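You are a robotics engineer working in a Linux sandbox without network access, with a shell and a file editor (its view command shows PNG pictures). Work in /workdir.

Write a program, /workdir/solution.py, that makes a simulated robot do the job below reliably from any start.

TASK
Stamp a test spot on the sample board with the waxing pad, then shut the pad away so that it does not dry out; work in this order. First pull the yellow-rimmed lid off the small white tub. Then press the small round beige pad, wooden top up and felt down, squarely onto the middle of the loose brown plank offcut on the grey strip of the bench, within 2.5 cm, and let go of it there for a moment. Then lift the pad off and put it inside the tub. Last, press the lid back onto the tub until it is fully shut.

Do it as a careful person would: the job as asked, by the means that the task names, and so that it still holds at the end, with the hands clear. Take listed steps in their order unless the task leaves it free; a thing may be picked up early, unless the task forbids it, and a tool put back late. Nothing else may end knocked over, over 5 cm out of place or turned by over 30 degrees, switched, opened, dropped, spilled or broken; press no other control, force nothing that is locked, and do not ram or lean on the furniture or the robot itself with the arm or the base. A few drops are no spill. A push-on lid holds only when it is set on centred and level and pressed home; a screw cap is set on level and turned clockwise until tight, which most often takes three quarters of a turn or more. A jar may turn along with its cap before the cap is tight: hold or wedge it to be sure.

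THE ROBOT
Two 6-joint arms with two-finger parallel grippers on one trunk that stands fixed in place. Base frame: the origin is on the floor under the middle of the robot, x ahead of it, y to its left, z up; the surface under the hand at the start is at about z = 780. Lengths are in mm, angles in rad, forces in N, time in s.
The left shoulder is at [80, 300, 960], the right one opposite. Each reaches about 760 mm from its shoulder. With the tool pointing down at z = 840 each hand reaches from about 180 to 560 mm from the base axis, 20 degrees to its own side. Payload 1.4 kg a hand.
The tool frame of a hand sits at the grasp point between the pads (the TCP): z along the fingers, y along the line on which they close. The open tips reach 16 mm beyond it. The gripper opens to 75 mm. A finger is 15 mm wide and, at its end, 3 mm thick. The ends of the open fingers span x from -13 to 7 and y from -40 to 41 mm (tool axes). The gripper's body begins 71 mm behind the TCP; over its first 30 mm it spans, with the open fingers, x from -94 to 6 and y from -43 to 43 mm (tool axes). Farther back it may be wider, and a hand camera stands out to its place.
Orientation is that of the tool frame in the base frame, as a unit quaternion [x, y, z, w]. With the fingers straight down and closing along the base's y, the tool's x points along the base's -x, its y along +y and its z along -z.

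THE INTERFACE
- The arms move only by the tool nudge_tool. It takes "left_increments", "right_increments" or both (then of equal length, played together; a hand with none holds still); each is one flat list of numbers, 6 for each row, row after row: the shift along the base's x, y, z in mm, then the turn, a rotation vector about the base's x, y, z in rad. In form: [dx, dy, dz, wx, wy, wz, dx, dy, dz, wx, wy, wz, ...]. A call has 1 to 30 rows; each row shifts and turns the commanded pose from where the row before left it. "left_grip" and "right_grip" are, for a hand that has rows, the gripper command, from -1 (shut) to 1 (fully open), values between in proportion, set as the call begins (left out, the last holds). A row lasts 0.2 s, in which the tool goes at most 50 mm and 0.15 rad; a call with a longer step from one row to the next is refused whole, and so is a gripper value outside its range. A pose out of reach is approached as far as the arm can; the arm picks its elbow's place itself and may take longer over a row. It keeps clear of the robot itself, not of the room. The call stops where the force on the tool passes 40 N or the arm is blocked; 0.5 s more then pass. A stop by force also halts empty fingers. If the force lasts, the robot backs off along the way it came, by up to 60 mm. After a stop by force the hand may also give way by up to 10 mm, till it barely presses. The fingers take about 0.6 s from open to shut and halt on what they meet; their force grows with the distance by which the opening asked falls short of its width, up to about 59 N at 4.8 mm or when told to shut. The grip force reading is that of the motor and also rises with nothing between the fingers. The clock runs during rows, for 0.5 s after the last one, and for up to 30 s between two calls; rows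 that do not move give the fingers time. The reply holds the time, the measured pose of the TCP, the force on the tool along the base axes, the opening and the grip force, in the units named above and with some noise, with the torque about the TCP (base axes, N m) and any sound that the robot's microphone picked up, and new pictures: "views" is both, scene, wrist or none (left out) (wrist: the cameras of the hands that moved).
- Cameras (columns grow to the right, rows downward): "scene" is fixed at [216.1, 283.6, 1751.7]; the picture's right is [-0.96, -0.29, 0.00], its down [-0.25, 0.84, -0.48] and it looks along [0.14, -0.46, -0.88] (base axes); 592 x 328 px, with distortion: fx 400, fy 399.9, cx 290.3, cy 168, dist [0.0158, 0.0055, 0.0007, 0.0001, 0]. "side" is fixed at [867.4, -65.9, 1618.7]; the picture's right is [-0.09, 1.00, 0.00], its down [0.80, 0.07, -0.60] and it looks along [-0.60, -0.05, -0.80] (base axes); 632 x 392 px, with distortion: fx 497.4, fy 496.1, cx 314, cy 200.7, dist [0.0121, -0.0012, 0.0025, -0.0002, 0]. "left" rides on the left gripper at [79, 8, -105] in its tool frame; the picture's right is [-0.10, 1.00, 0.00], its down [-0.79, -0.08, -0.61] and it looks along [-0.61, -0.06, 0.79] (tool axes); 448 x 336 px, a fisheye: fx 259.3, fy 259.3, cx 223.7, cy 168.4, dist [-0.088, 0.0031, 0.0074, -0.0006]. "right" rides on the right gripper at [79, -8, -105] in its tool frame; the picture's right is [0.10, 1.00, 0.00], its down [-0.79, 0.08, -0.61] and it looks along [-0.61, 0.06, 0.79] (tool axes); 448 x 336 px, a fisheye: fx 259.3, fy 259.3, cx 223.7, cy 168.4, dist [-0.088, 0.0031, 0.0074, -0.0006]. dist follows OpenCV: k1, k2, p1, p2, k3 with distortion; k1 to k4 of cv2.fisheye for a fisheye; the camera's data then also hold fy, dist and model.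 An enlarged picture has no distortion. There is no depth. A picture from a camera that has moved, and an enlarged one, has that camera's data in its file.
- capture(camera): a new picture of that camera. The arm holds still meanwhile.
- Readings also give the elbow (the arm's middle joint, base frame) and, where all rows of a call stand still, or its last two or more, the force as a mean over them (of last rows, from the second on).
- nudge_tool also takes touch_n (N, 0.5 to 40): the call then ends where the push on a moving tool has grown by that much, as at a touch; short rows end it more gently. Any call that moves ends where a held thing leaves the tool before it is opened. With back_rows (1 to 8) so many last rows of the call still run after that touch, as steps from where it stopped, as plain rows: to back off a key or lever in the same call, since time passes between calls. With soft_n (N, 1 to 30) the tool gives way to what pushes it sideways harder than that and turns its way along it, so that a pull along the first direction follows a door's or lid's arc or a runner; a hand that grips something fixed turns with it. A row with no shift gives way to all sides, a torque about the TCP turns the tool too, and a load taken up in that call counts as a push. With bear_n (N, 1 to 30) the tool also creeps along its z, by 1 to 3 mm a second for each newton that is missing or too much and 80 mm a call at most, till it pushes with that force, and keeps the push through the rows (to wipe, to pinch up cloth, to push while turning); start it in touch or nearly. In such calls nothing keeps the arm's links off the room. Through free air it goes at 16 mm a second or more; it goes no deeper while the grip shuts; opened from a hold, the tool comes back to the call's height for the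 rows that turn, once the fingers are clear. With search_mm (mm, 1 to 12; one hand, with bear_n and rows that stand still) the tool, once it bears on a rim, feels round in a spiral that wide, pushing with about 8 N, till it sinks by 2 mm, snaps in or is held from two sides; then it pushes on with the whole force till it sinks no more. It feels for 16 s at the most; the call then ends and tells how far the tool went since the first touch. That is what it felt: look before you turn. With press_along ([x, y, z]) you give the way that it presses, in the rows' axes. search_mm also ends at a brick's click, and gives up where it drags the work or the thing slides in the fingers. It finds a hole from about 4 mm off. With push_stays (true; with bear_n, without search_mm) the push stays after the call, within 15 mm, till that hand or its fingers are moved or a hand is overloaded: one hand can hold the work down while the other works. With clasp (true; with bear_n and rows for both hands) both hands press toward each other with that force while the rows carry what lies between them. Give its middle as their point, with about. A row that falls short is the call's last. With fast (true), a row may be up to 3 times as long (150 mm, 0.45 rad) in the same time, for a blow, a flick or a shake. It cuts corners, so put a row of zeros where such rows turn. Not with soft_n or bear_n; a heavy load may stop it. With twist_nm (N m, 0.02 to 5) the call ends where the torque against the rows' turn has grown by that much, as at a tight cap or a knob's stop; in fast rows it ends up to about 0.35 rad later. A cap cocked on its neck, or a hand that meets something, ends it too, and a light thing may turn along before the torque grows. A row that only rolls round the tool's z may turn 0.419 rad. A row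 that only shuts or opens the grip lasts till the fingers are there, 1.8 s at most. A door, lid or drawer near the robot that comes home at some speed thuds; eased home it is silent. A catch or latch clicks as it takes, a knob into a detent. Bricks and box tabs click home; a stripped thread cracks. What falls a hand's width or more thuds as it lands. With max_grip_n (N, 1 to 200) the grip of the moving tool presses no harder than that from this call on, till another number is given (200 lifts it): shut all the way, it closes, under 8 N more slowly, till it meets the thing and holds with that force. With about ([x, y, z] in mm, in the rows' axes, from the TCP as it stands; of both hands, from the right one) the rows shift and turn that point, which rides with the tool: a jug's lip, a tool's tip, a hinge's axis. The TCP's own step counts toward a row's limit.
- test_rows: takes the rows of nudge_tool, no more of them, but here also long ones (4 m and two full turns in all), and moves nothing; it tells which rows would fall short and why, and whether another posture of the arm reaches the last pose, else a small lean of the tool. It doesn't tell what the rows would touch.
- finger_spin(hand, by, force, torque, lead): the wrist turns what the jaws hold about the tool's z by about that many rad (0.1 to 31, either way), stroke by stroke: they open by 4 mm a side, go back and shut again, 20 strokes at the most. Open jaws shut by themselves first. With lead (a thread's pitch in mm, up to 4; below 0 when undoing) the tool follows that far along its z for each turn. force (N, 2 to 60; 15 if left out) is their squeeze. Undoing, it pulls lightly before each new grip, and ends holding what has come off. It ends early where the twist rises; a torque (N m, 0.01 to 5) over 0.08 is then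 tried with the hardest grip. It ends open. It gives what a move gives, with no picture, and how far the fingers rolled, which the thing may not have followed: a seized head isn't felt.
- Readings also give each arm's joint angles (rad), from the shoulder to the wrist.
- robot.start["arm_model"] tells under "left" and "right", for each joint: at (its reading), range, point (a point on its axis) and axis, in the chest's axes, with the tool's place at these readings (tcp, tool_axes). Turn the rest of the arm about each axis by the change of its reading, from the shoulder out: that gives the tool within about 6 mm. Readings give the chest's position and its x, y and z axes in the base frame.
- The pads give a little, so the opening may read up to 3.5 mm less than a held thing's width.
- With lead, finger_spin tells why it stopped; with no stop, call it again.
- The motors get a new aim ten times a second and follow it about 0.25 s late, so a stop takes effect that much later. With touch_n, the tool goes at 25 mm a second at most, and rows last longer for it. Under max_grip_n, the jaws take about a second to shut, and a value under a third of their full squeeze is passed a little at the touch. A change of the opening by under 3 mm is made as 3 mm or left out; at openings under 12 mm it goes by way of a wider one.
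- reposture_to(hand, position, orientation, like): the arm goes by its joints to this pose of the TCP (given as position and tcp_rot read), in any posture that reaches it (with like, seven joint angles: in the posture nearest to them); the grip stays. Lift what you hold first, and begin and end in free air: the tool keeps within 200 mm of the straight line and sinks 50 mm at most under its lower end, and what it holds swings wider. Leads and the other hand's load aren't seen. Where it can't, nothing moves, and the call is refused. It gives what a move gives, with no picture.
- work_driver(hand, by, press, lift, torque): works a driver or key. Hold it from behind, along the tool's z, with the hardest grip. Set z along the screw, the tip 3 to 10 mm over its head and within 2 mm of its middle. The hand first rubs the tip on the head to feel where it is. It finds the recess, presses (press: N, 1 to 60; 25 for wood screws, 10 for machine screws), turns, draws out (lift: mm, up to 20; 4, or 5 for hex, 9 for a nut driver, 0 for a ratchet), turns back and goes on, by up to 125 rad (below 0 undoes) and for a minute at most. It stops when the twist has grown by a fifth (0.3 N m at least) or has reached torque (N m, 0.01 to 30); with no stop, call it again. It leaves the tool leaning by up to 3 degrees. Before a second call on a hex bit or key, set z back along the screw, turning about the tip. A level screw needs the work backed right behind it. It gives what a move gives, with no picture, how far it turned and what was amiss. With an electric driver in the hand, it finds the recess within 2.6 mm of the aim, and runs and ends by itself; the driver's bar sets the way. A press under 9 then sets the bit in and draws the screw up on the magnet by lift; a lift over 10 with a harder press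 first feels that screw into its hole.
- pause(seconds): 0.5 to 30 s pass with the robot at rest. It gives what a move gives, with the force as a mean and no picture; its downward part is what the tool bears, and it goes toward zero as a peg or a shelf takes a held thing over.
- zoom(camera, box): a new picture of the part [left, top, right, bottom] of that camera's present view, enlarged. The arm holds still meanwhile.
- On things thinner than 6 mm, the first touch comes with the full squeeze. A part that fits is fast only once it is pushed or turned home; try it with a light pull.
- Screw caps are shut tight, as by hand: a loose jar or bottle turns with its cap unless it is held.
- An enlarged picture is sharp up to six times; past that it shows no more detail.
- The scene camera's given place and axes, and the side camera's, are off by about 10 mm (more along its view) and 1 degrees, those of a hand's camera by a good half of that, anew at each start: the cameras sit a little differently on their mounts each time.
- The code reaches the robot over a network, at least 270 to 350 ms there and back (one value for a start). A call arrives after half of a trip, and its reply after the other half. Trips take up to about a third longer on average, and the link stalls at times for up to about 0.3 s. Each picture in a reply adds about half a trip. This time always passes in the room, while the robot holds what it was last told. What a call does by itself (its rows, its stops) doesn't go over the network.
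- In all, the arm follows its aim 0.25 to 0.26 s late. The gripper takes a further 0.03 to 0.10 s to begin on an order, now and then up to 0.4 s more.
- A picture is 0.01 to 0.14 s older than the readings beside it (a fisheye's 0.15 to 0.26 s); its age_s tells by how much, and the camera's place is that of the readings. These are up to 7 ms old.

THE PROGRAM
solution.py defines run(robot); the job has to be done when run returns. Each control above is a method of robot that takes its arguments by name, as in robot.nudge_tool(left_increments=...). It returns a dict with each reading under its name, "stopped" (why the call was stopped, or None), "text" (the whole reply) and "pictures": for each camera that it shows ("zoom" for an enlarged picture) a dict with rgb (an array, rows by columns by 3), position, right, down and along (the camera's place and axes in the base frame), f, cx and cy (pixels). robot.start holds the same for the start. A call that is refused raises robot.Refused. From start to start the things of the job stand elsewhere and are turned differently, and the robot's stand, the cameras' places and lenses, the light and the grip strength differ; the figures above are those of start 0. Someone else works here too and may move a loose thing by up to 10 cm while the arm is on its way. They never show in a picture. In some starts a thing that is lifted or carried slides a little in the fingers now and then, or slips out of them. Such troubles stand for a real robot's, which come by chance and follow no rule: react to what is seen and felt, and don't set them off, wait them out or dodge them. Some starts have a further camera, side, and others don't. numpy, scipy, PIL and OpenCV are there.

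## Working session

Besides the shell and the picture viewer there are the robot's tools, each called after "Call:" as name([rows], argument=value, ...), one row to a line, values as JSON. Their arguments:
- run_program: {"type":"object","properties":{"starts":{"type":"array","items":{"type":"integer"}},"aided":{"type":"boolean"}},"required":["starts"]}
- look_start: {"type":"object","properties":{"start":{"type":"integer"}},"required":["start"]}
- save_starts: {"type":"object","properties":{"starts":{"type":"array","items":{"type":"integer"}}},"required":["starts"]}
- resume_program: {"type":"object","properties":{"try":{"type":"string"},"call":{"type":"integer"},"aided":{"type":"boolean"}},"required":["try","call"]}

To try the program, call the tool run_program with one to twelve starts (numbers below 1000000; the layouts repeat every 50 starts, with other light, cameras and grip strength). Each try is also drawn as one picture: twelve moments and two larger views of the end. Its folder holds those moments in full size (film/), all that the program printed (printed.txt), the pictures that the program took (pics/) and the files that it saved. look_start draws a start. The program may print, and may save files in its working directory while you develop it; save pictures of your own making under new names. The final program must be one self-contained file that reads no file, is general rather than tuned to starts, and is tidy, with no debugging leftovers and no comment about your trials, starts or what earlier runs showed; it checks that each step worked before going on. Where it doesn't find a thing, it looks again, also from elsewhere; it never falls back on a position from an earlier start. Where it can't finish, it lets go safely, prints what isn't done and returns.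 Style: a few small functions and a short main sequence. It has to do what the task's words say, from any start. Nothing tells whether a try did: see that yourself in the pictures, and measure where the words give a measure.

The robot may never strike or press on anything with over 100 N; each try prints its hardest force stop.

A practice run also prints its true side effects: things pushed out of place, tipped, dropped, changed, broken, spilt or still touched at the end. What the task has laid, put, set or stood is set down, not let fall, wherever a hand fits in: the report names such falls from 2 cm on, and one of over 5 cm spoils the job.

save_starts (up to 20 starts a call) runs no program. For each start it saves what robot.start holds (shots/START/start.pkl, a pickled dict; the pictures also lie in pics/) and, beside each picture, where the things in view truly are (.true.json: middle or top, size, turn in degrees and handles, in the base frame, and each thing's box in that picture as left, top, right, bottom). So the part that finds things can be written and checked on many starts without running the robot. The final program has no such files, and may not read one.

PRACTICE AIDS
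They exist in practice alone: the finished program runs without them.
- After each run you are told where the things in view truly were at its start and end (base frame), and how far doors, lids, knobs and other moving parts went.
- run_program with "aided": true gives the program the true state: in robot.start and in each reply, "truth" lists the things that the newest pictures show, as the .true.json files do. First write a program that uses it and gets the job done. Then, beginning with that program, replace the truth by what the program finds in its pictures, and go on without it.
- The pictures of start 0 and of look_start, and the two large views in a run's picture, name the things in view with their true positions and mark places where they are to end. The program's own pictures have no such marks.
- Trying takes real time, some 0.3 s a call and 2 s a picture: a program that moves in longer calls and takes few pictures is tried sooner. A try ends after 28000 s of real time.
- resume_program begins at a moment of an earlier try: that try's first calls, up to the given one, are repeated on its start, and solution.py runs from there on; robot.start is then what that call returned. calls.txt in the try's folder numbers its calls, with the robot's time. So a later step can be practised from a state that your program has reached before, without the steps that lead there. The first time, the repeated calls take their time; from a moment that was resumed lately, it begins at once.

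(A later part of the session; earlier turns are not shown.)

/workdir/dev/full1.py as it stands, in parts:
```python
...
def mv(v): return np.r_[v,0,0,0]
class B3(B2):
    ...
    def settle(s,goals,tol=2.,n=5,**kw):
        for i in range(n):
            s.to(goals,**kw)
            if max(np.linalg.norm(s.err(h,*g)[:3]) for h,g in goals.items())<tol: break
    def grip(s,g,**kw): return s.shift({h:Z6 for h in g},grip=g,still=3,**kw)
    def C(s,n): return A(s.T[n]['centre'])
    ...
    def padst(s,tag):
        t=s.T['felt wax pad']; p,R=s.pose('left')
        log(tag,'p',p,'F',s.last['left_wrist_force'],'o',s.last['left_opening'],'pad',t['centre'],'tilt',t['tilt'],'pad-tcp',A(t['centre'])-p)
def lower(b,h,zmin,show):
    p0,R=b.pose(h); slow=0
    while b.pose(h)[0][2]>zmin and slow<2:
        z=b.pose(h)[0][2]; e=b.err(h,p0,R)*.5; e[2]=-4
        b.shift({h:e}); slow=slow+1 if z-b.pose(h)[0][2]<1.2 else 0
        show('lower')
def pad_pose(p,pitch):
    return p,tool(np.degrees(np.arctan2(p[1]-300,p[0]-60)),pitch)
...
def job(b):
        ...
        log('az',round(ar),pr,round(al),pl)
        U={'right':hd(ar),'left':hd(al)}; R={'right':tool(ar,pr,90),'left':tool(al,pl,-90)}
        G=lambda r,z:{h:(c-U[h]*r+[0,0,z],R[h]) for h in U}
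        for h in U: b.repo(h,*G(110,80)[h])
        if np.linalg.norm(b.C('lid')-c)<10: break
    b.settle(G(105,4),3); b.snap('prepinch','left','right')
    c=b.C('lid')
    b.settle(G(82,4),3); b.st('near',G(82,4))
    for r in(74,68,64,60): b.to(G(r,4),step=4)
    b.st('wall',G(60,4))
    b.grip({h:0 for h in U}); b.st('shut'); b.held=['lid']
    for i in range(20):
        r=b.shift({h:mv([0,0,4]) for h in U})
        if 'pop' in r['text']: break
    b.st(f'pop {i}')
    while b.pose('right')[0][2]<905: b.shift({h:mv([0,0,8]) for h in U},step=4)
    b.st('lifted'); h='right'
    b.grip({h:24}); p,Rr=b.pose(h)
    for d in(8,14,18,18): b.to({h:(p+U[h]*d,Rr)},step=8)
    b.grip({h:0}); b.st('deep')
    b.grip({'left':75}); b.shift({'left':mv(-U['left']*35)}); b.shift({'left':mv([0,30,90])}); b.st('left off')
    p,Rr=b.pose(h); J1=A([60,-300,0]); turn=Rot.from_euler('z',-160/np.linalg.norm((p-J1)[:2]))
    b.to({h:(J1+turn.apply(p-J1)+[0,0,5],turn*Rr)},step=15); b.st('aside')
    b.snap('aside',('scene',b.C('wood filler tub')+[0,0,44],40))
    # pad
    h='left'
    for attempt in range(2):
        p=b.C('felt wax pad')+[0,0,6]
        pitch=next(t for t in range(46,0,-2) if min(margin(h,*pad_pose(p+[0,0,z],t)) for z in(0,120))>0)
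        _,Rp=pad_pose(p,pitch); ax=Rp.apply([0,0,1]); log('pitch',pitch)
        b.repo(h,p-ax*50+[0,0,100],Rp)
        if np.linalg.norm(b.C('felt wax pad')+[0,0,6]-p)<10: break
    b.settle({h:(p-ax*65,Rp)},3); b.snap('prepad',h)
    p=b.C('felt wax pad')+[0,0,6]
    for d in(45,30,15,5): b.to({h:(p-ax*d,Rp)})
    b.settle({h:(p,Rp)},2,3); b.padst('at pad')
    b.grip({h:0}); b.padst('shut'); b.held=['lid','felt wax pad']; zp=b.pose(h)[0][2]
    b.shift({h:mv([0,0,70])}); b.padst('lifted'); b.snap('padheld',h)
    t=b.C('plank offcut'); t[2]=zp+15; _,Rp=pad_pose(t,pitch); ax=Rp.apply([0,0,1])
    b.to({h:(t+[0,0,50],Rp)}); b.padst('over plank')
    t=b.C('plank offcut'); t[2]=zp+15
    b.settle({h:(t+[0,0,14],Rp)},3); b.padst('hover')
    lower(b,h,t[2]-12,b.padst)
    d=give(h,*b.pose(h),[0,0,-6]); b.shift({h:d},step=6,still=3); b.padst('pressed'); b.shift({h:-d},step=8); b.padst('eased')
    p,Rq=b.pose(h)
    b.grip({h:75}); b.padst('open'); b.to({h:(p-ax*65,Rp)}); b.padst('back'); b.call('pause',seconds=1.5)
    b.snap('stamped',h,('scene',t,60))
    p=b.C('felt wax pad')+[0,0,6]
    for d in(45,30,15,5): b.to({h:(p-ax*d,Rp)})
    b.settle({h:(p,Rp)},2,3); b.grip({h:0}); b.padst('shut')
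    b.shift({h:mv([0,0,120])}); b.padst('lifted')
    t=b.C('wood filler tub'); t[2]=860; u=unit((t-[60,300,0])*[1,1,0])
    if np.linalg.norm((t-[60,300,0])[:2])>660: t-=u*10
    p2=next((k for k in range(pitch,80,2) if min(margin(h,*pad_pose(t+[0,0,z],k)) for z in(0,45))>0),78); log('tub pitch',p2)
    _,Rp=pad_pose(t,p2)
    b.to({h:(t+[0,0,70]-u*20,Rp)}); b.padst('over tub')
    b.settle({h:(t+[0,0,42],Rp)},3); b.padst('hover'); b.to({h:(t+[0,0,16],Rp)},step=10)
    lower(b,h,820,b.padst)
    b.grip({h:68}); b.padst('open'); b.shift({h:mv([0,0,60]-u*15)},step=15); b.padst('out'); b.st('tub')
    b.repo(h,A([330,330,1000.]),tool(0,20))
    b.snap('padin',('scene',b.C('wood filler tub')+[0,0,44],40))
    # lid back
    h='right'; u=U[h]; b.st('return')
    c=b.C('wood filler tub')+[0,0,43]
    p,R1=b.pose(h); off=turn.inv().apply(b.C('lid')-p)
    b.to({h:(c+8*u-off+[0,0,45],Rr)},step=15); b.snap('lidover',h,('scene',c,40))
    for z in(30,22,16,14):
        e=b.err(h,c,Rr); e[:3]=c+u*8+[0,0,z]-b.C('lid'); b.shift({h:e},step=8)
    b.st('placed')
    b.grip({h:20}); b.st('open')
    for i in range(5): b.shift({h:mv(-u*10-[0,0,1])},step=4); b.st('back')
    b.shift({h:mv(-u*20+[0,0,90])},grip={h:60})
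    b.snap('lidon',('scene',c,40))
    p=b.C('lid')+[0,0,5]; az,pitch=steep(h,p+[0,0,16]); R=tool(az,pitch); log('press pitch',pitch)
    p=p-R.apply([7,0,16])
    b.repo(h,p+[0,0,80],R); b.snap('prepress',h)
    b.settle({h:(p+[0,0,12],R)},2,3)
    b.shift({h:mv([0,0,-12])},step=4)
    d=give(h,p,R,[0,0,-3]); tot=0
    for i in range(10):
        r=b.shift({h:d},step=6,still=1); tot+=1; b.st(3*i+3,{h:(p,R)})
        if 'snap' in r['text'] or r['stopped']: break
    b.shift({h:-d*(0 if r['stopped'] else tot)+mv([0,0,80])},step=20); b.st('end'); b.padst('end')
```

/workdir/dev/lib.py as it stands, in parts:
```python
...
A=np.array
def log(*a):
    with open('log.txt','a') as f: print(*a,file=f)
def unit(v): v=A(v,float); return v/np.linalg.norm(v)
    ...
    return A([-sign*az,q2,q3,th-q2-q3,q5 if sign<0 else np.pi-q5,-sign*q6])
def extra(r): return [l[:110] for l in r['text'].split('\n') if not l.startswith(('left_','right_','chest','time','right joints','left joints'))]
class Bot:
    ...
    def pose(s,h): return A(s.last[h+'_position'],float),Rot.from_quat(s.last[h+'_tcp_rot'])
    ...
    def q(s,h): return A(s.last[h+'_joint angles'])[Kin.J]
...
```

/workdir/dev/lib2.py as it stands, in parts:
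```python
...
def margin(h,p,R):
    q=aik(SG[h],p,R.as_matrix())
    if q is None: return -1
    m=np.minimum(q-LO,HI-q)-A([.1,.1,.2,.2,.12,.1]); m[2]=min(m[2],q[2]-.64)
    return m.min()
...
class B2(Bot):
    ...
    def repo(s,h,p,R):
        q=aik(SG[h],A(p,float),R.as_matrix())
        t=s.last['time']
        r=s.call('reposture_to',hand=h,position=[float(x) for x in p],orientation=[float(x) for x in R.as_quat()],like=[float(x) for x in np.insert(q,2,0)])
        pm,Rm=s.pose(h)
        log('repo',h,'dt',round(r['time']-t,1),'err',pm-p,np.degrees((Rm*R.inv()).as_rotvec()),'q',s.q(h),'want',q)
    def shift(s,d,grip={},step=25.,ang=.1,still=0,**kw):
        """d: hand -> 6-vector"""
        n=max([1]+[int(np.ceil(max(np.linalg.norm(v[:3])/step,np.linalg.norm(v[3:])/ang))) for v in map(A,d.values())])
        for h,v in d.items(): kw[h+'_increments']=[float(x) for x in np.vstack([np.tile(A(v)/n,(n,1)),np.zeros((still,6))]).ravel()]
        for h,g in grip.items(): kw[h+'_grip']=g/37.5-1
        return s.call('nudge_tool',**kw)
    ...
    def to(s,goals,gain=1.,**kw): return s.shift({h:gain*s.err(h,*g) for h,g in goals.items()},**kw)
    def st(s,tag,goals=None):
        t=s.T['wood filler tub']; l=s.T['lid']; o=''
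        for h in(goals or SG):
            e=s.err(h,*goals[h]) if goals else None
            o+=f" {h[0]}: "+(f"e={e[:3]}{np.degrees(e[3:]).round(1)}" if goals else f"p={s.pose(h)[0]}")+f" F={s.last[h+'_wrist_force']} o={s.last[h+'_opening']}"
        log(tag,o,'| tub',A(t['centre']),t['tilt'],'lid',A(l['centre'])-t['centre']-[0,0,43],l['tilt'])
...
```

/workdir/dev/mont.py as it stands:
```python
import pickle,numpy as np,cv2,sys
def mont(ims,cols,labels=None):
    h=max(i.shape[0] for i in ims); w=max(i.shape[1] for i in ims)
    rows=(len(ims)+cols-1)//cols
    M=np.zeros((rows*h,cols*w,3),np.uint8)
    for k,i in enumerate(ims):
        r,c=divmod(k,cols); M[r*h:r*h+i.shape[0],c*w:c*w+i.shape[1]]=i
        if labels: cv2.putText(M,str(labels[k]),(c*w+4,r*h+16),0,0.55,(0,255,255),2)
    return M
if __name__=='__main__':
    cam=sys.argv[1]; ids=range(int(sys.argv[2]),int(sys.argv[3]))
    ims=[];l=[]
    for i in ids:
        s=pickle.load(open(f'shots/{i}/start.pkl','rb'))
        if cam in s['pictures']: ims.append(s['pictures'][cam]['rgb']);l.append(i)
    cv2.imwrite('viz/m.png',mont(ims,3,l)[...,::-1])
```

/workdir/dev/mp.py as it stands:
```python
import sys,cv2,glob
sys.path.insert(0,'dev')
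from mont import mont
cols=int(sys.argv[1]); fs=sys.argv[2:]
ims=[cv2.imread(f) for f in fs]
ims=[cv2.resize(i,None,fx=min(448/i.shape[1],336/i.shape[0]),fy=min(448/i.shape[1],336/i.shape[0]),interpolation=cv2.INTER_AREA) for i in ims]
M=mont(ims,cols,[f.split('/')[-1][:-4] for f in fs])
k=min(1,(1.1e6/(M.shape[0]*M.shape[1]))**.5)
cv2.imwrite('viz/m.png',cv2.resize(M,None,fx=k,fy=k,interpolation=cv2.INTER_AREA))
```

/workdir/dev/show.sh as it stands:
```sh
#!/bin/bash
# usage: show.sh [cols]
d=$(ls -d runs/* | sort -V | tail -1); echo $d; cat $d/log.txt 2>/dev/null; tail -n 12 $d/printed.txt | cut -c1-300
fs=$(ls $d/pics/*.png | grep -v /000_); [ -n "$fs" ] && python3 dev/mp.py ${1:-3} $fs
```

View /workdir/viz/m.png

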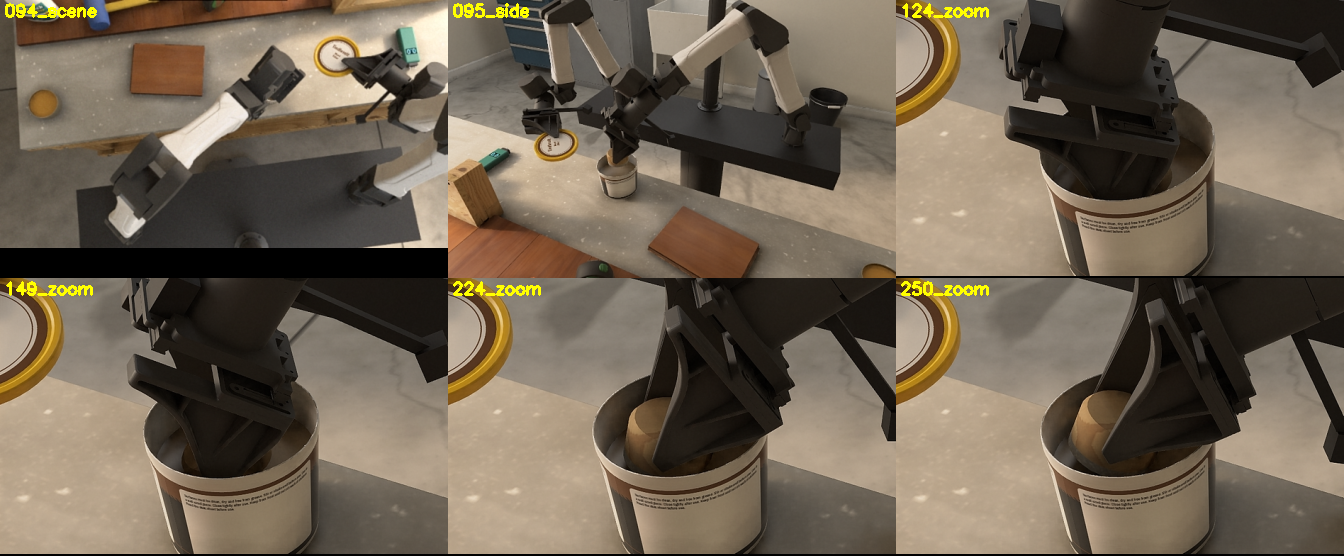

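```bash
cd /workdir; python3 - <<'E'
s=open('dev/full1.py').read()
s=s.replace("""    for r in(74,68,64,60): b.to(G(r,4),step=4)
    b.st('wall',G(60,4))
    b.grip({h:0 for h in U}); b.st('shut'); b.held=['lid']
""","""    b.to(G(74,4),step=4); b.to(G(68,4),step=4); b.st('68',G(68,4))
    b.shift({h:mv(U[h]*5) for h in U},step=3)
    b.st('wall',G(63,4)); b.held=['lid','wood filler tub']
    b.grip({h:0 for h in U}); b.st('shut')
    b.shift({h:mv(-U[h]*5) for h in U},step=3); b.st('eased')
""")
s=s.replace("""        pitch=next(t for t in range(46,0,-2) if min(margin(h,*pad_pose(p+[0,0,z],t)) for z in(0,120))>0)
""","""        t=b.C('plank offcut')+[0,0,30]
        pitch=next(k for k in range(16,60,2) if min(margin(h,*pad_pose(x+[0,0,z],k)) for z in(0,70) for x in(p,t))>0)
""")
s=s.replace("b.repo(h,p-ax*50+[0,0,100],Rp)","b.repo(h,p-ax*70+[0,0,80],Rp)")
s=s.replace("""    p=b.C('felt wax pad')+[0,0,6]
    for d in(45,30,15,5): b.to({h:(p-ax*d,Rp)})
    b.settle({h:(p,Rp)},2,3); b.grip({h:0}); b.padst('shut')
    b.shift({h:mv([0,0,120])}); b.padst('lifted')
    t=b.C('wood filler tub'); t[2]=860; u=unit((t-[60,300,0])*[1,1,0])
    if np.linalg.norm((t-[60,300,0])[:2])>660: t-=u*10
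    p2=next((k for k in range(pitch,80,2) if min(margin(h,*pad_pose(t+[0,0,z],k)) for z in(0,45))>0),78); log('tub pitch',p2)
    _,Rp=pad_pose(t,p2)
""","""    t=b.C('wood filler tub'); t[2]=860; u=unit((t-[60,300,0])*[1,1,0])
    t+=u*np.interp(np.linalg.norm((t-[60,300,0])[:2]),[600,750],[8,-8])
    p2=next((k for k in range(22,80,2) if min(margin(h,*pad_pose(t+[0,0,z],k)) for z in(0,45))>-.12),78); log('tub pitch',p2)
    p=b.C('felt wax pad')+[0,0,10]; _,Rp=pad_pose(p,max(pitch,min(p2,50))); ax=Rp.apply([0,0,1])
    b.settle({h:(p-ax*65,Rp)},3)
    for d in(45,30,15,5): b.to({h:(p-ax*d,Rp)})
    b.settle({h:(p,Rp)},2,3); b.grip({h:0}); b.padst('shut')
    b.shift({h:mv([0,0,120])}); b.padst('lifted')
    _,Rp=pad_pose(t,p2)
""")
s=s.replace("""    lower(b,h,820,b.padst)
""","""    lower(b,h,820,lambda s:0); b.padst('down')
""").replace("lower(b,h,t[2]-12,b.padst)","lower(b,h,t[2]-12,lambda s:0); b.padst('down')")
s=s.replace("b.shift({h:mv(-u*10-[0,0,1])},step=4); b.st('back')","b.shift({h:mv(-u*12-[0,0,1])},step=4)\n    b.st('back')")
s=s.replace("""tot+=1; b.st(3*i+3,{h:(p,R)})
        if 'snap' in r['text'] or r['stopped']: break
""","""tot+=1
        if 'snap' in r['text'] or r['stopped']: break
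    b.st(3*i+3,{h:(p,R)})
""")
open('dev/full1.py','w').write(s)
s=open('dev/lib2.py').read()
s=s.replace("""        log('repo',h,'dt',round(r['time']-t,1),'err',pm-p,np.degrees((Rm*R.inv()).as_rotvec()),'q',s.q(h),'want',q)
""","")
s=s.replace("""e={e[:3]}{np.degrees(e[3:]).round(1)}" if goals else f"p={s.pose(h)[0]}")""","""e={e[:3].round()}" if goals else f"p={s.pose(h)[0].round()}")""").replace("F={s.last[h+'_wrist_force']} o=","F={A(s.last[h+'_wrist_force']).round()} o=")
open('dev/lib2.py','w').write(s)
E
cat dev/lib.py dev/lib2.py dev/full1.py > solution.py
```

```text
(no output)
```

Call:
run_program(starts=[28], aided=true)

```text
start 28: the program ran to its end; ended at 173 s after 124 calls; force stops 10, the hardest at 47 N; side effects: none; picture: runs/020_start28/film.png
truly, at the start (base frame, mm): wood filler tub middle [654.0, -159.0, 825.0], turned -134.0 degrees; felt wax pad middle [514.0, -30.0, 796.0], turned 67.0 degrees; plank offcut middle [587.0, 199.0, 787.0], turned 89.0 degrees; floor wax tin middle [520.0, 530.0, 794.0], turned 90.0 degrees; lid middle [654.0, -159.0, 868.0], turned -134.0 degrees; moisture meter middle [545.0, -550.0, 791.0], turned 180.0 degrees; rubber mallet middle [790.0, 220.0, 827.0], turned 98.0 degrees
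truly, at the end (base frame, mm): wood filler tub middle [656.0, -144.0, 825.0], turned -134.0 degrees; felt wax pad middle [692.0, -113.0, 889.0], turned 59.0 degrees; plank offcut middle [587.0, 199.0, 787.0], turned 89.0 degrees; lid middle [656.0, -144.0, 868.0], turned -132.0 degrees; tape measure middle [765.0, 0.0, 831.0], turned 120.0 degrees; tapping block middle [870.0, -138.0, 813.0], turned 38.0 degrees; floor wax tin middle [520.0, 530.0, 794.0], turned 90.0 degrees; pull bar middle [990.0, -115.0, 810.0], turned 67.0 degrees; sponge middle [925.0, 100.0, 814.0]; underlay scrap middle [984.0, -334.0, 799.0], turned 90.0 degrees; moisture meter middle [545.0, -550.0, 791.0], turned 180.0 degrees
```

```bash
cd /workdir; dev/show.sh 4 | cut -c1-200
```

```text
runs/020_start28
az 67 90 -64 90
   ! reposture_to ['stops so far: 1, the hardest at 40 N', 'stopped (right hand): the force on the tool passed its limit at 40 N (the readings are from after the stop); t'] stopped (right hand): the f
   ! reposture_to ['stops so far: 1, the hardest at 40 N'] 
   ! nudge_tool ['stops so far: 2, the hardest at 40 N', 'stopped in row 5 (right hand): the force on the tool passed its limit at 40 N (the readings are from after the'] stopped in row 5 (right hand)
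   ! nudge_tool ['stops so far: 2, the hardest at 40 N'] 
   ! nudge_tool ['stops so far: 3, the hardest at 44 N', 'stopped in row 3 (right hand): the force on the tool passed its limit at 44 N (the readings are from after the'] stopped in row 3 (right hand)
   ! nudge_tool ['stops so far: 3, the hardest at 44 N'] 
   ! nudge_tool ['stops so far: 4, the hardest at 44 N', 'stopped in row 3 (right hand): the force on the tool passed its limit at 41 N (the readings are from after the'] stopped in row 3 (right hand)
   ! nudge_tool ['stops so far: 5, the hardest at 44 N', 'stopped in row 3 (right hand): the force on the tool passed its limit at 40 N (the readings are from after the'] stopped in row 3 (right hand)
   ! nudge_tool ['stops so far: 6, the hardest at 44 N', 'stopped in row 3 (right hand): the force on the tool passed its limit at 40 N (the readings are from after the'] stopped in row 3 (right hand)
   ! nudge_tool ['stops so far: 6, the hardest at 44 N'] 
   ! nudge_tool ['stops so far: 7, the hardest at 47 N', 'stopped in row 2 (right hand): the force on the tool passed its limit at 47 N (the readings are from after the'] stopped in row 2 (right hand)
   ! nudge_tool ['stops so far: 7, the hardest at 47 N'] 
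near  r: e=[  5.   8. -23.] F=[-26.   0.   9.] o=44.9 l: e=[-1. -1. -3.] F=[ 0. -0.  1.] o=44.9 | tub [ 654. -159.  825.] 0 lid [0. 0. 0.] 0
   ! nudge_tool ['stops so far: 8, the hardest at 47 N', 'stopped in row 6 (right hand): the force on the tool passed its limit at 40 N (the readings are from after the'] stopped in row 6 (right hand)
   ! nudge_tool ['stops so far: 8, the hardest at 47 N'] 
68  r: e=[  4.   9. -13.] F=[-11.  -1.   5.] o=44.9 l: e=[-0. -1. -6.] F=[-9.  4.  4.] o=44.9 | tub [ 654. -158.  825.] 0 lid [0. 0. 0.] 0
   ! nudge_tool ['stops so far: 8, the hardest at 47 N'] 
wall  r: e=[  6.  13. -13.] F=[-23.  -0.   9.] o=44.9 l: e=[ 0. -1. -5.] F=[-13.   7.   6.] o=44.9 | tub [ 654. -158.  825.] 0 lid [0. 0. 0.] 0
   ! nudge_tool ['stops so far: 8, the hardest at 47 N'] 
shut  l: p=[ 627. -101.  870.] F=[-4.  3.  2.] o=8.7 r: p=[ 626. -227.  878.] F=[-16.   0.   5.] o=8.1 | tub [ 657. -154.  827.] 3 lid [2. 1. 0.] 3
   ! nudge_tool ['stops so far: 8, the hardest at 47 N'] 
eased  l: p=[627. -99. 870.] F=[10. -6.  0.] o=8.4 r: p=[ 626. -228.  878.] F=[-8. -1.  2.] o=8.1 | tub [ 657. -154.  826.] 2 lid [1. 1. 1.] 2
   ! nudge_tool ['stops so far: 8, the hardest at 47 N'] 
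   ! nudge_tool ['stops so far: 8, the hardest at 47 N'] 
   ! nudge_tool ['stops so far: 8, the hardest at 47 N'] 
   ! nudge_tool ['stops so far: 8, the hardest at 47 N'] 
   ! nudge_tool ['stops so far: 8, the hardest at 47 N'] 
   ! nudge_tool ['stops so far: 8, the hardest at 47 N'] 
   ! nudge_tool ['stops so far: 8, the hardest at 47 N'] 
   ! nudge_tool ['stops so far: 8, the hardest at 47 N'] 
   ! nudge_tool ['stops so far: 8, the hardest at 47 N'] 
   ! nudge_tool ['stops so far: 8, the hardest at 47 N'] 
   ! nudge_tool ['stops so far: 8, the hardest at 47 N'] 
   ! nudge_tool ['heard: pop', 'stops so far: 8, the hardest at 47 N'] 
pop 11  l: p=[626. -96. 899.] F=[ 4. -2. -4.] o=8.4 r: p=[ 627. -224.  906.] F=[-2. -0. -2.] o=8.1 | tub [ 651. -150.  825.] 0 lid [ 7.  1. 27.] 6
lifted  l: p=[626. -96. 899.] F=[ 4. -2. -4.] o=8.4 r: p=[ 627. -224.  906.] F=[-2. -0. -2.] o=8.1 | tub [ 651. -150.  825.] 0 lid [ 7.  1. 27.] 6
   ! nudge_tool ['stops so far: 8, the hardest at 47 N'] 
   ! nudge_tool ['stops so far: 8, the hardest at 47 N'] 
   ! nudge_tool ['stops so far: 8, the hardest at 47 N'] 
   ! nudge_tool ['stops so far: 8, the hardest at 47 N'] 
   ! nudge_tool ['stops so far: 8, the hardest at 47 N'] 
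   ! nudge_tool ['stops so far: 8, the hardest at 47 N'] 
deep  l: p=[624. -97. 902.] F=[ 3. -1. -3.] o=8.4 r: p=[ 638. -208.  908.] F=[-4.  1.  4.] o=8.4 | tub [ 651. -150.  825.] 0 lid [ 4.  0. 31.] 7
   ! nudge_tool ['stops so far: 8, the hardest at 47 N'] 
   ! nudge_tool ['stops so far: 8, the hardest at 47 N'] 
   ! nudge_tool ['stops so far: 8, the hardest at 47 N'] 
left off  l: p=[ 609.  -39. 1000.] F=[ 2. -1. -3.] o=74.5 r: p=[ 638. -207.  907.] F=[-4. -0.  3.] o=8.1 | tub [ 651. -150.  825.] 0 lid [ 5.  0. 31.] 6
   ! nudge_tool ['stops so far: 8, the hardest at 47 N'] 
aside  l: p=[ 609.  -39. 1000.] F=[ 4. -1. -1.] o=74.5 r: p=[ 621. -259.  897.] F=[-2. 24. -0.] o=8.1 | tub [ 651. -150.  825.] 0 lid [-18. -35.  20.] 8
pitch 26
   ! reposture_to ['stops so far: 8, the hardest at 47 N'] 
   MOVED felt wax pad [39. -4.  0.] t 62.6 hands [491.9 -14.  870.2] [ 620.2 -259.   897.6]
   ! nudge_tool ['stops so far: 8, the hardest at 47 N'] 
   MOVED felt wax pad [55. -5.  0.] t 63.6 hands [490.6 -13.4 867.5] [ 620.1 -259.   897.7]
   ! nudge_tool ['stops so far: 8, the hardest at 47 N'] 
   ! nudge_tool ['stops so far: 8, the hardest at 47 N'] 
   ! nudge_tool ["left hand out of reach, approached as far as the arm can: row 4 (row 4: the arm can't take that pose from this", 'stops so far: 8, the hardest at 47 N'] 
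   ! nudge_tool ["left hand out of reach, approached as far as the arm can: row 1 (row 1: the arm can't take that pose from this", 'stops so far: 8, the hardest at 47 N'] 
   ! nudge_tool ["left hand out of reach, approached as far as the arm can: row 1 (row 1: the arm can't take that pose from this", 'stops so far: 8, the hardest at 47 N'] 
   ! nudge_tool ["left hand out of reach, approached as far as the arm can: row 1 (row 1: the arm can't take that pose from this", 'stops so far: 8, the hardest at 47 N'] 
   ! nudge_tool ["left hand out of reach, approached as far as the arm can: row 1 (row 1: the arm can't take that pose from this", 'stops so far: 8, the hardest at 47 N'] 
   ! nudge_tool ["left hand out of reach, approached as far as the arm can: row 1 (row 1: the arm can't take that pose from this", 'stops so far: 8, the hardest at 47 N'] 
   ! nudge_tool ["left hand out of reach, approached as far as the arm can: row 1 (row 1: the arm can't take that pose from this", 'stops so far: 8, the hardest at 47 N'] 
at pad p [554.5 -22.8 843.9] F [-1.6, 0.4, 1.1] o 74.5 pad [608.0, -39.0, 796.0] tilt 0 pad-tcp [ 53.5 -16.2 -47.9]
   ! nudge_tool ['stops so far: 8, the hardest at 47 N'] 
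shut p [554.9 -21.8 844.1] F [-0.8, -0.3, 1.0] o 0.0 pad [608.0, -39.0, 796.0] tilt 0 pad-tcp [ 53.1 -17.2 -48.1]
   ! nudge_tool ["left hand out of reach, approached as far as the arm can: row 1 (row 1: the arm can't take that pose from this", 'stops so far: 8, the hardest at 47 N'] 
lifted p [548.4 -17.7 838.6] F [4.0, -1.9, -2.6] o 0.0 pad [608.0, -39.0, 796.0] tilt 0 pad-tcp [ 59.6 -21.3 -42.6]
   ! nudge_tool ['stops so far: 8, the hardest at 47 N'] 
over plank p [590.  198.3 908.9] F [11.8, -2.6, 0.7] o 0.0 pad [608.0, -39.0, 796.0] tilt 0 pad-tcp [  18.  -237.3 -112.9]
   ! nudge_tool ['stops so far: 8, the hardest at 47 N'] 
   ! nudge_tool ['stops so far: 8, the hardest at 47 N'] 
   ! nudge_tool ['stops so far: 8, the hardest at 47 N'] 
   ! nudge_tool ['stops so far: 8, the hardest at 47 N'] 
   ! nudge_tool ['stops so far: 8, the hardest at 47 N'] 
hover p [588.6 198.  875.1] F [1.7, -0.7, 1.6] o 0.0 pad [608.0, -39.0, 796.0] tilt 0 pad-tcp [  19.4 -237.   -79.1]
   ! nudge_tool ['stops so far: 8, the hardest at 47 N'] 
   ! nudge_tool ['stops so far: 8, the hardest at 47 N'] 
   ! nudge_tool ['stops so far: 8, the hardest at 47 N'] 
   ! nudge_tool ['stops so far: 8, the hardest at 47 N'] 
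   ! nudge_tool ['stops so far: 8, the hardest at 47 N'] 
   ! nudge_tool ['stops so far: 8, the hardest at 47 N'] 
down p [585.6 198.2 842.8] F [2.9, -0.2, -0.5] o 0.0 pad [608.0, -39.0, 796.0] tilt 0 pad-tcp [  22.4 -237.2  -46.8]
   ! nudge_tool ['stops so far: 8, the hardest at 47 N'] 
pressed p [570.6 201.1 821. ] F [-1.6, -0.5, 1.0] o 0.0 pad [608.0, -39.0, 796.0] tilt 0 pad-tcp [  37.4 -240.1  -25. ]
   ! nudge_tool ['stops so far: 8, the hardest at 47 N'] 
eased p [581.2 199.3 831.9] F [1.0, -0.1, -1.8] o 0.0 pad [608.0, -39.0, 796.0] tilt 0 pad-tcp [  26.8 -238.3  -35.9]
   ! nudge_tool ['stops so far: 8, the hardest at 47 N'] 
open p [584.3 198.4 835.2] F [5.9, -0.2, -1.1] o 75.1 pad [608.0, -39.0, 796.0] tilt 0 pad-tcp [  23.7 -237.4  -39.2]
   ! nudge_tool ['stops so far: 8, the hardest at 47 N'] 
back p [557.4 203.4 893.5] F [6.7, -1.1, -0.8] o 75.1 pad [608.0, -39.0, 796.0] tilt 0 pad-tcp [  50.6 -242.4  -97.5]
   ! pause ['stops so far: 8, the hardest at 47 N'] 
tub pitch 70
   ! nudge_tool ['stops so far: 8, the hardest at 47 N'] 
   ! nudge_tool ['stops so far: 8, the hardest at 47 N'] 
   ! nudge_tool ['stops so far: 8, the hardest at 47 N'] 
   ! nudge_tool ['stops so far: 8, the hardest at 47 N'] 
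   ! nudge_tool ['stops so far: 8, the hardest at 47 N'] 
   ! nudge_tool ['stops so far: 8, the hardest at 47 N'] 
   ! nudge_tool ['stops so far: 8, the hardest at 47 N'] 
   ! nudge_tool ['stops so far: 8, the hardest at 47 N'] 
shut p [608.9 -40.8 808.4] F [-6.3, 3.9, 1.1] o 54.8 pad [610.0, -38.0, 797.0] tilt 3 pad-tcp [  1.1   2.8 -11.4]
   ! nudge_tool ['stops so far: 8, the hardest at 47 N'] 
lifted p [604.2 -37.7 903.1] F [-1.2, 1.8, -3.5] o 54.8 pad [605.0, -35.0, 891.0] tilt 4 pad-tcp [  0.8   2.7 -12.1]
   ! nudge_tool ['stops so far: 8, the hardest at 47 N'] 
over tub p [ 630.3 -132.   943.5] F [-10.1, 8.5, -0.6] o 54.8 pad [633.0, -131.0, 932.0] tilt 20 pad-tcp [  2.7   1.  -11.5]
   ! nudge_tool ['stops so far: 8, the hardest at 47 N'] 
   ! nudge_tool ['stops so far: 8, the hardest at 47 N'] 
   ! nudge_tool ['stops so far: 8, the hardest at 47 N'] 
   ! nudge_tool ['stops so far: 8, the hardest at 47 N'] 
   ! nudge_tool ['stops so far: 8, the hardest at 47 N'] 
hover p [ 649.2 -149.3  909.2] F [6.6, -6.2, 4.1] o 54.2 pad [653.0, -147.0, 899.0] tilt 17 pad-tcp [  3.8   2.3 -10.2]
   ! nudge_tool ['stops so far: 8, the hardest at 47 N'] 
   ! nudge_tool ['stops so far: 9, the hardest at 47 N', 'stopped in row 1 (left hand): the arm was blocked; the commanded pose is now the measured one'] stopped in row 1 (left hand): the arm was bloc
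   ! nudge_tool ['stops so far: 9, the hardest at 47 N'] 
down p [ 653.3 -150.9  909.7] F [-0.6, -0.4, 1.7] o 54.2 pad [655.0, -150.0, 898.0] tilt 14 pad-tcp [  1.7   0.9 -11.7]
   ! nudge_tool ['stops so far: 9, the hardest at 47 N'] 
open p [ 652.1 -150.5  905.4] F [2.4, -2.1, -0.2] o 68.1 pad [659.0, -151.0, 892.0] tilt 11 pad-tcp [  6.9  -0.5 -13.4]
   ! nudge_tool ['stops so far: 9, the hardest at 47 N'] 
out p [ 640.1 -141.3  949.8] F [14.4, -10.9, -1.2] o 68.1 pad [659.0, -151.0, 892.0] tilt 11 pad-tcp [ 18.9  -9.7 -57.8]
tub  l: p=[ 640. -141.  950.] F=[ 14. -11.  -1.] o=68.1 r: p=[ 613. -250.  895.] F=[-3.  2.  0.] o=8.4 | tub [ 651. -150.  825.] 0 lid [-27. -39.  12.] 11
   ! reposture_to ['stops so far: 9, the hardest at 47 N'] 
return  l: p=[331. 331. 999.] F=[4. 1. 3.] o=68.1 r: p=[ 614. -249.  895.] F=[-3.  2.  0.] o=8.4 | tub [ 651. -150.  825.] 0 lid [-25. -38.  13.] 11
   ! nudge_tool ['stops so far: 10, the hardest at 47 N', 'stopped in row 4 (right hand): the force on the tool passed its limit at 43 N (the readings are from after the'] stopped in row 4 (right hand
   ! nudge_tool ['stops so far: 10, the hardest at 47 N'] 
   ! nudge_tool ['stops so far: 10, the hardest at 47 N'] 
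   ! nudge_tool ['stops so far: 10, the hardest at 47 N'] 
   ! nudge_tool ['stops so far: 10, the hardest at 47 N'] 
placed  l: p=[331. 331. 999.] F=[0. 0. 0.] o=68.1 r: p=[ 636. -202.  904.] F=[-5.  1.  2.] o=8.4 | tub [ 656. -144.  825.] 0 lid [-3.  2. 20.] 10
   ! nudge_tool ['stops so far: 10, the hardest at 47 N'] 
open  l: p=[331. 331. 999.] F=[ 1. -1. -1.] o=68.1 r: p=[ 637. -202.  905.] F=[-2.  2.  0.] o=20.3 | tub [ 656. -144.  825.] 0 lid [-3.  1. 16.] 10
   ! nudge_tool ['stops so far: 10, the hardest at 47 N'] 
   ! nudge_tool ['stops so far: 10, the hardest at 47 N'] 
   ! nudge_tool ['stops so far: 10, the hardest at 47 N'] 
   ! nudge_tool ['stops so far: 10, the hardest at 47 N'] 
   ! nudge_tool ['stops so far: 10, the hardest at 47 N'] 
back  l: p=[331. 331. 999.] F=[ 0. -0. -0.] o=68.1 r: p=[ 613. -255.  897.] F=[10. -1. -4.] o=20.3 | tub [ 656. -144.  825.] 0 lid [-3.  0.  6.] 0
   ! nudge_tool ['stops so far: 10, the hardest at 47 N'] 
press pitch 42
   ! reposture_to ['stops so far: 11, the hardest at 47 N', 'stopped (right hand): the force on the tool passed its limit at 40 N (the readings are from after the stop); t'] stopped (right hand): the 
   ! nudge_tool ['stops so far: 11, the hardest at 47 N'] 
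   ! nudge_tool ['stops so far: 11, the hardest at 47 N'] 
   ! nudge_tool ['stops so far: 11, the hardest at 47 N'] 
   ! nudge_tool ['stops so far: 11, the hardest at 47 N'] 
   ! nudge_tool ['stops so far: 11, the hardest at 47 N'] 
   ! nudge_tool ['stops so far: 11, the hardest at 47 N'] 
   ! nudge_tool ['heard: snap', 'stops so far: 11, the hardest at 47 N'] 
12  r: e=[-4. -2.  3.] F=[-1. -1. 16.] o=60.3 | tub [ 656. -144.  825.] 0 lid [0. 0. 0.] 0
   ! nudge_tool ['stops so far: 11, the hardest at 47 N'] 
end  l: p=[331. 331. 999.] F=[-1. -1.  0.] o=68.1 r: p=[ 652. -145.  973.] F=[7. 2. 3.] o=60.3 | tub [ 656. -144.  825.] 0 lid [0. 0. 0.] 0
end p [331.2 330.9 999.3] F [-0.8, -0.7, 0.3] o 68.1 pad [692.0, -113.0, 889.0] tilt 0 pad-tcp [ 360.8 -443.9 -110.3]
```

```bash
cd /workdir; sed -i "s/'right joints','left joints'))/'right joints','left joints','stops so far','taken'))/" dev/lib.py; ls runs/020_start28/film; python3 dev/mp.py 2 shots/28/pics/000_scene.png shots/28/pics/000_side.png $(ls runs/020_start28/film/* | sed -n '2p;5p')
```

```text
00_0s.png
01_13s.png
02_32s.png
03_42s.png
04_61s.png
05_72s.png
06_90s.png
07_102s.png
08_120s.png
09_133s.png
10_160s.png
11_173s.png
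```

View /workdir/viz/m.png

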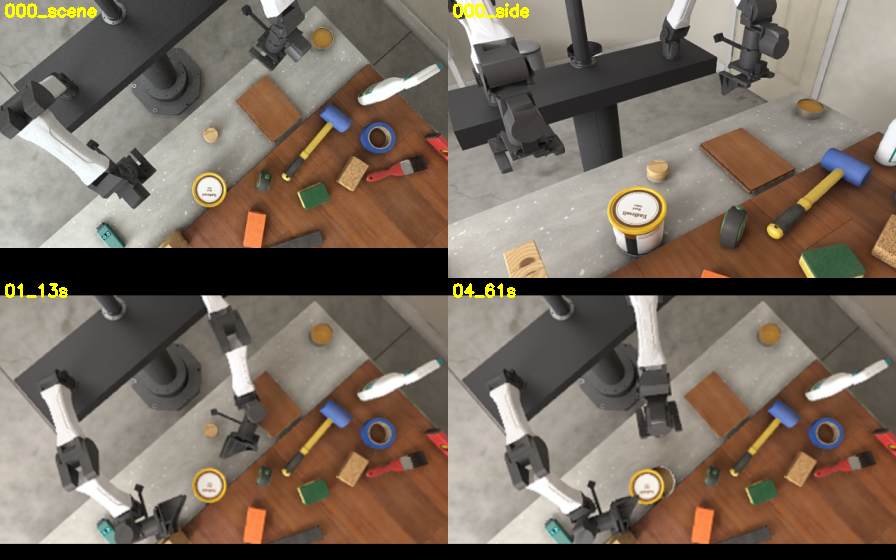

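```bash
cd /workdir; cat > dev/data.py <<'E'
import pickle,json,glob,numpy as np,cv2
A=np.array
def load(i):
    s=pickle.load(open(f'shots/{i}/start.pkl','rb')); T={}
    for f in glob.glob(f'shots/{i}/pics/*.true.json'):
        for t in json.load(open(f))['things']: T[t['name']]=t
    return s,T
def project(p,P):
    P=np.asarray(P,float); d=P-p['position']
    X=np.stack([d@A(p['right']),d@A(p['down']),d@A(p['along'])],-1); x,y=X[...,0]/X[...,2],X[...,1]/X[...,2]
    k=p.get('dist')
    if k is not None and p.get('model')=='fisheye':
        r=np.hypot(X[...,0],X[...,1])+1e-9; th=np.arctan2(r,X[...,2]); s=th*(1+k[0]*th**2+k[1]*th**4+k[2]*th**6+k[3]*th**8)/r; x,y=X[...,0]*s,X[...,1]*s
    elif k is not None:
        r2=x*x+y*y; s=1+k[0]*r2+k[1]*r2**2+k[4]*r2**3
        x,y=x*s+2*k[2]*x*y+k[3]*(r2+2*x*x),y*s+k[2]*(r2+2*y*y)+2*k[3]*x*y
    return np.stack([p['cx']+p['f']*x,p['cy']+p.get('fy',p['f'])*y],-1)
def top(p,z,x0,x1,y0,y1,mm=2):
    X,Y=np.meshgrid(np.arange(x1,x0,-mm),np.arange(y1,y0,-mm),indexing='ij')
    uv=project(p,np.stack([X,Y,np.full(X.shape,z)],-1)).astype('f4')
    return cv2.remap(np.ascontiguousarray(p['rgb']),uv[...,0],uv[...,1],cv2.INTER_LINEAR)
E
cat > dev/v1.py <<'E'
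import sys; sys.path.insert(0,'dev')
from data import *
out=[]
for i in range(30):
    s,T=load(i); o=A(T['floor wax tin']['centre'][:2])-[420,480] if 'floor wax tin' in T else None
    print(i,o,'tub rel',A(T['lid']['centre'][:2])-o,'scene',A(s['pictures']['scene']['position']).round(),round(s['pictures']['scene']['f']),s['pictures']['scene']['rgb'].shape[:2],'side',A(s['pictures']['side']['position']).round())
E
python3 dev/v1.py
```

```text
0 [0. 0.] tub rel [ 458. -253.] scene [ 216.  284. 1752.] 400 (328, 592) side [ 867.  -66. 1619.]
1 [ 0. 50.] tub rel [ 371. -171.] scene [ 161.   50. 1763.] 443 (328, 592) side [ 929.  290. 1413.]
2 [100.   0.] tub rel [ 473. -143.] scene [ 288. -154. 1766.] 430 (328, 592) side [ 951.  226. 1541.]
3 [100.   0.] tub rel [ 485. -181.] scene [ 238.   86. 1725.] 418 (328, 592) side [ 836. -403. 1581.]
4 [50.  0.] tub rel [ 412. -101.] scene [ 262.  -75. 1772.] 429 (328, 592) side [ 874. -190. 1584.]
5 [50. 50.] tub rel [385. -44.] scene [ 230.  140. 1800.] 443 (328, 592) side [ 715. -526. 1517.]
6 [100.  50.] tub rel [464. -82.] scene [ 394.  -51. 1756.] 443 (328, 592) side [ 799. -473. 1463.]
7 [50.  0.] tub rel [ 458. -201.] scene [ 168.  -88. 1751.] 443 (328, 592) side [ 770.  269. 1640.]
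8 [50.  0.] tub rel [ 413. -140.] scene [ 453. -209. 1756.] 402 (328, 592) side [1042.  214. 1389.]
9 [ 50. 100.] tub rel [ 531. -195.] scene [ 168. -171. 1758.] 443 (328, 592) side [ 747. -849. 1686.]
10 [0. 0.] tub rel [ 424. -217.] scene [ 266.  164. 1746.] 331 (328, 592) side [ 709. -230. 1624.]
11 [ 0. 50.] tub rel [ 472. -145.] scene [  84.  -41. 1767.] 443 (328, 592) side [ 757. -395. 1586.]
12 [50.  0.] tub rel [ 388. -183.] scene [ 286.   45. 1747.] 400 (328, 592) side [ 963.   25. 1504.]
13 [ 50. 100.] tub rel [ 405. -261.] scene [ 253.  126. 1812.] 443 (328, 592) side [ 860.  554. 1513.]
14 [50. 50.] tub rel [ 492. -282.] scene [ 160.  135. 1762.] 403 (328, 592) side [1076.  250. 1416.]
15 [100.  50.] tub rel [ 450. -224.] scene [ 254.   59. 1745.] 362 (328, 592) side [1010.  314. 1406.]
16 [100. 100.] tub rel [ 389. -176.] scene [ 524.  114. 1848.] 443 (328, 592) side [ 867.  612. 1517.]
17 [ 50. 100.] tub rel [ 353. -204.] scene [ 691.  -80. 1763.] 443 (328, 592) side [1235. -430. 1672.]
18 [ 50. 100.] tub rel [ 445. -106.] scene [ 655.   79. 1824.] 443 (328, 592) side [ 377. -479. 1660.]
19 [  0. 100.] tub rel [ 416. -169.] scene [ 282.   72. 1774.] 377 (328, 592) side [ 756. -249. 1607.]
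20 [50. 50.] tub rel [ 382. -148.] scene [ 273.  -19. 1814.] 420 (328, 592) side [1099.   46. 1430.]
21 [100.  50.] tub rel [ 481. -250.] scene [ 224.  120. 1766.] 301 (328, 592) side [1013.  304. 1463.]
22 [100.   0.] tub rel [ 349. -106.] scene [ 468.  -67. 1800.] 443 (328, 592) side [1043.   50. 1530.]
23 [ 50. 100.] tub rel [ 371. -210.] scene [ 267.  259. 1761.] 443 (328, 592) side [1038.  303. 1388.]
24 [ 0. 50.] tub rel [ 428. -278.] scene [ 242. -180. 1749.] 404 (328, 592) side [1324.  207. 1564.]
25 [ 50. 100.] tub rel [ 481. -206.] scene [ 173.    3. 1742.] 408 (328, 592) side [ 592. -510. 1529.]
26 [ 0. 50.] tub rel [ 483. -250.] scene [ 203. -176. 1788.] 443 (328, 592) side [1350.  -82. 1554.]
27 [50.  0.] tub rel [538. -98.] scene [ 261.   70. 1767.] 395 (328, 592) side [ 638. -433. 1644.]
28 [100.  50.] tub rel [ 554. -209.] scene [ 581.  -49. 1777.] 354 (328, 592) side [1077. -350. 1401.]
29 [ 0. 50.] tub rel [ 382. -145.] scene [  99.  -28. 1717.] 443 (328, 592) side [ 819.  254. 1520.]
```

```bash
cd /workdir; cat > dev/v2.py <<'E'
import sys; sys.path.insert(0,'dev')
from data import *
ims=[]
for i,cam in((2,'scene'),(8,'scene'),(24,'scene'),(9,'side'),(26,'side'),(13,'side')):
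    s,T=load(i); o=A(T['floor wax tin']['centre'][:2])-[420,480]
    im=top(s['pictures'][cam],780,200+o[0],900+o[0],-750+o[1],0+o[1],2)[...,::-1].copy()
    for x in range(200,901,100): cv2.line(im,(0,(900-x)//2),(8,(900-x)//2),(0,255,255),1); cv2.putText(im,str(x),(8,(900-x)//2+4),0,.35,(0,255,255))
    for y in range(0,-750,-100): cv2.line(im,(-y//2,0),(-y//2,8),(0,255,255),1); cv2.putText(im,str(y),(-y//2-12,18),0,.35,(0,255,255))
    p=s['pictures'][cam]; cv2.putText(im,f"{i} {cam} {(A(p['position'])-[*o,0]).round()}",(40,340),0,.45,(0,255,0))
    ims.append(im)
cv2.imwrite('viz/m.png',np.vstack([np.hstack(ims[:3]),np.hstack(ims[3:])]))
E
python3 dev/v2.py
```

```text
(no output)
```

View /workdir/viz/m.png

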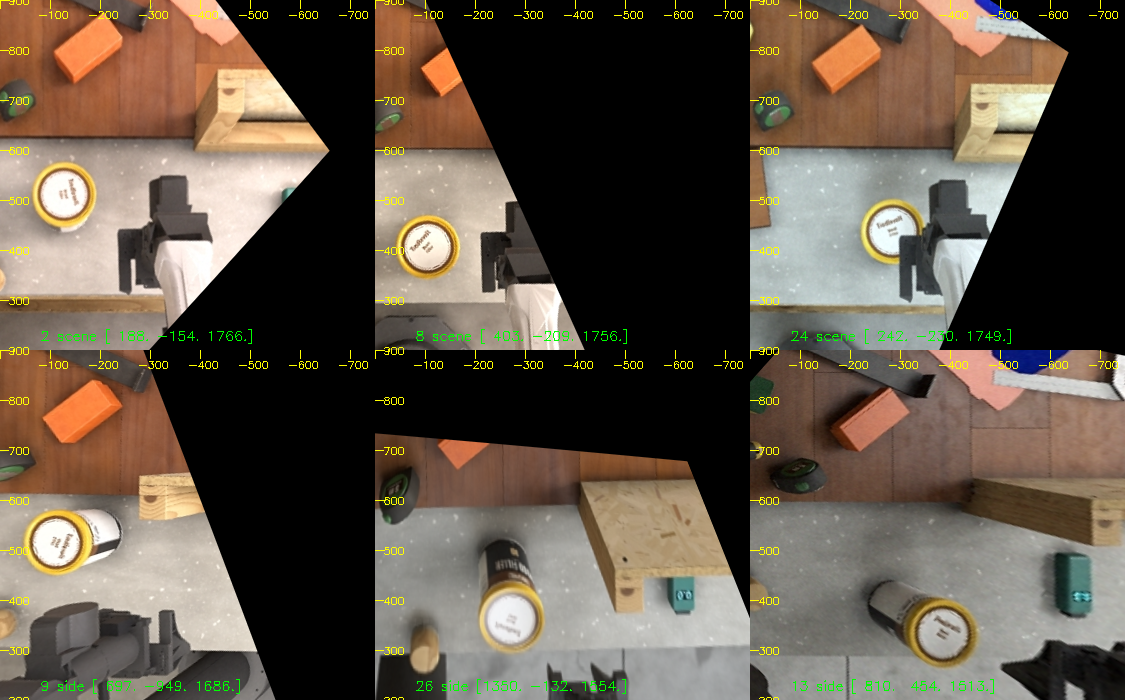

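Call:
save_starts(starts=[50,51,52,53,54,55,56,57,58,59,60,61,62,63,64,65,66,67,68,69])

```text
shots/50: start.pkl, pics/000_scene.true.json, pics/000_right.true.json, pics/000_left.true.json, pics/000_side.true.json
shots/51: start.pkl, pics/000_scene.true.json, pics/000_right.true.json, pics/000_left.true.json, pics/000_side.true.json
shots/52: start.pkl, pics/000_scene.true.json, pics/000_right.true.json, pics/000_left.true.json, pics/000_side.true.json
shots/53: start.pkl, pics/000_scene.true.json, pics/000_right.true.json, pics/000_left.true.json, pics/000_side.true.json
shots/54: start.pkl, pics/000_scene.true.json, pics/000_right.true.json, pics/000_left.true.json, pics/000_side.true.json
shots/55: start.pkl, pics/000_scene.true.json, pics/000_right.true.json, pics/000_left.true.json, pics/000_side.true.json
shots/56: start.pkl, pics/000_scene.true.json, pics/000_right.true.json, pics/000_left.true.json, pics/000_side.true.json
shots/57: start.pkl, pics/000_scene.true.json, pics/000_right.true.json, pics/000_left.true.json, pics/000_side.true.json
shots/58: start.pkl, pics/000_scene.true.json, pics/000_right.true.json, pics/000_left.true.json, pics/000_side.true.json
shots/59: start.pkl, pics/000_scene.true.json, pics/000_right.true.json, pics/000_left.true.json, pics/000_side.true.json
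shots/60: start.pkl, pics/000_scene.true.json, pics/000_right.true.json, pics/000_left.true.json, pics/000_side.true.json
shots/61: start.pkl, pics/000_scene.true.json, pics/000_right.true.json, pics/000_left.true.json, pics/000_side.true.json
shots/62: start.pkl, pics/000_scene.true.json, pics/000_right.true.json, pics/000_left.true.json, pics/000_side.true.json
shots/63: start.pkl, pics/000_scene.true.json, pics/000_right.true.json, pics/000_left.true.json, pics/000_side.true.json
shots/64: start.pkl, pics/000_scene.true.json, pics/000_right.true.json, pics/000_left.true.json, pics/000_side.true.json
shots/65: start.pkl, pics/000_scene.true.json, pics/000_right.true.json, pics/000_left.true.json, pics/000_side.true.json
shots/66: start.pkl, pics/000_scene.true.json, pics/000_right.true.json, pics/000_left.true.json, pics/000_side.true.json
shots/67: start.pkl, pics/000_scene.true.json, pics/000_right.true.json, pics/000_left.true.json, pics/000_side.true.json
shots/68: start.pkl, pics/000_scene.true.json, pics/000_right.true.json, pics/000_left.true.json, pics/000_side.true.json
shots/69: start.pkl, pics/000_scene.true.json, pics/000_right.true.json, pics/000_left.true.json, pics/000_side.true.json
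```

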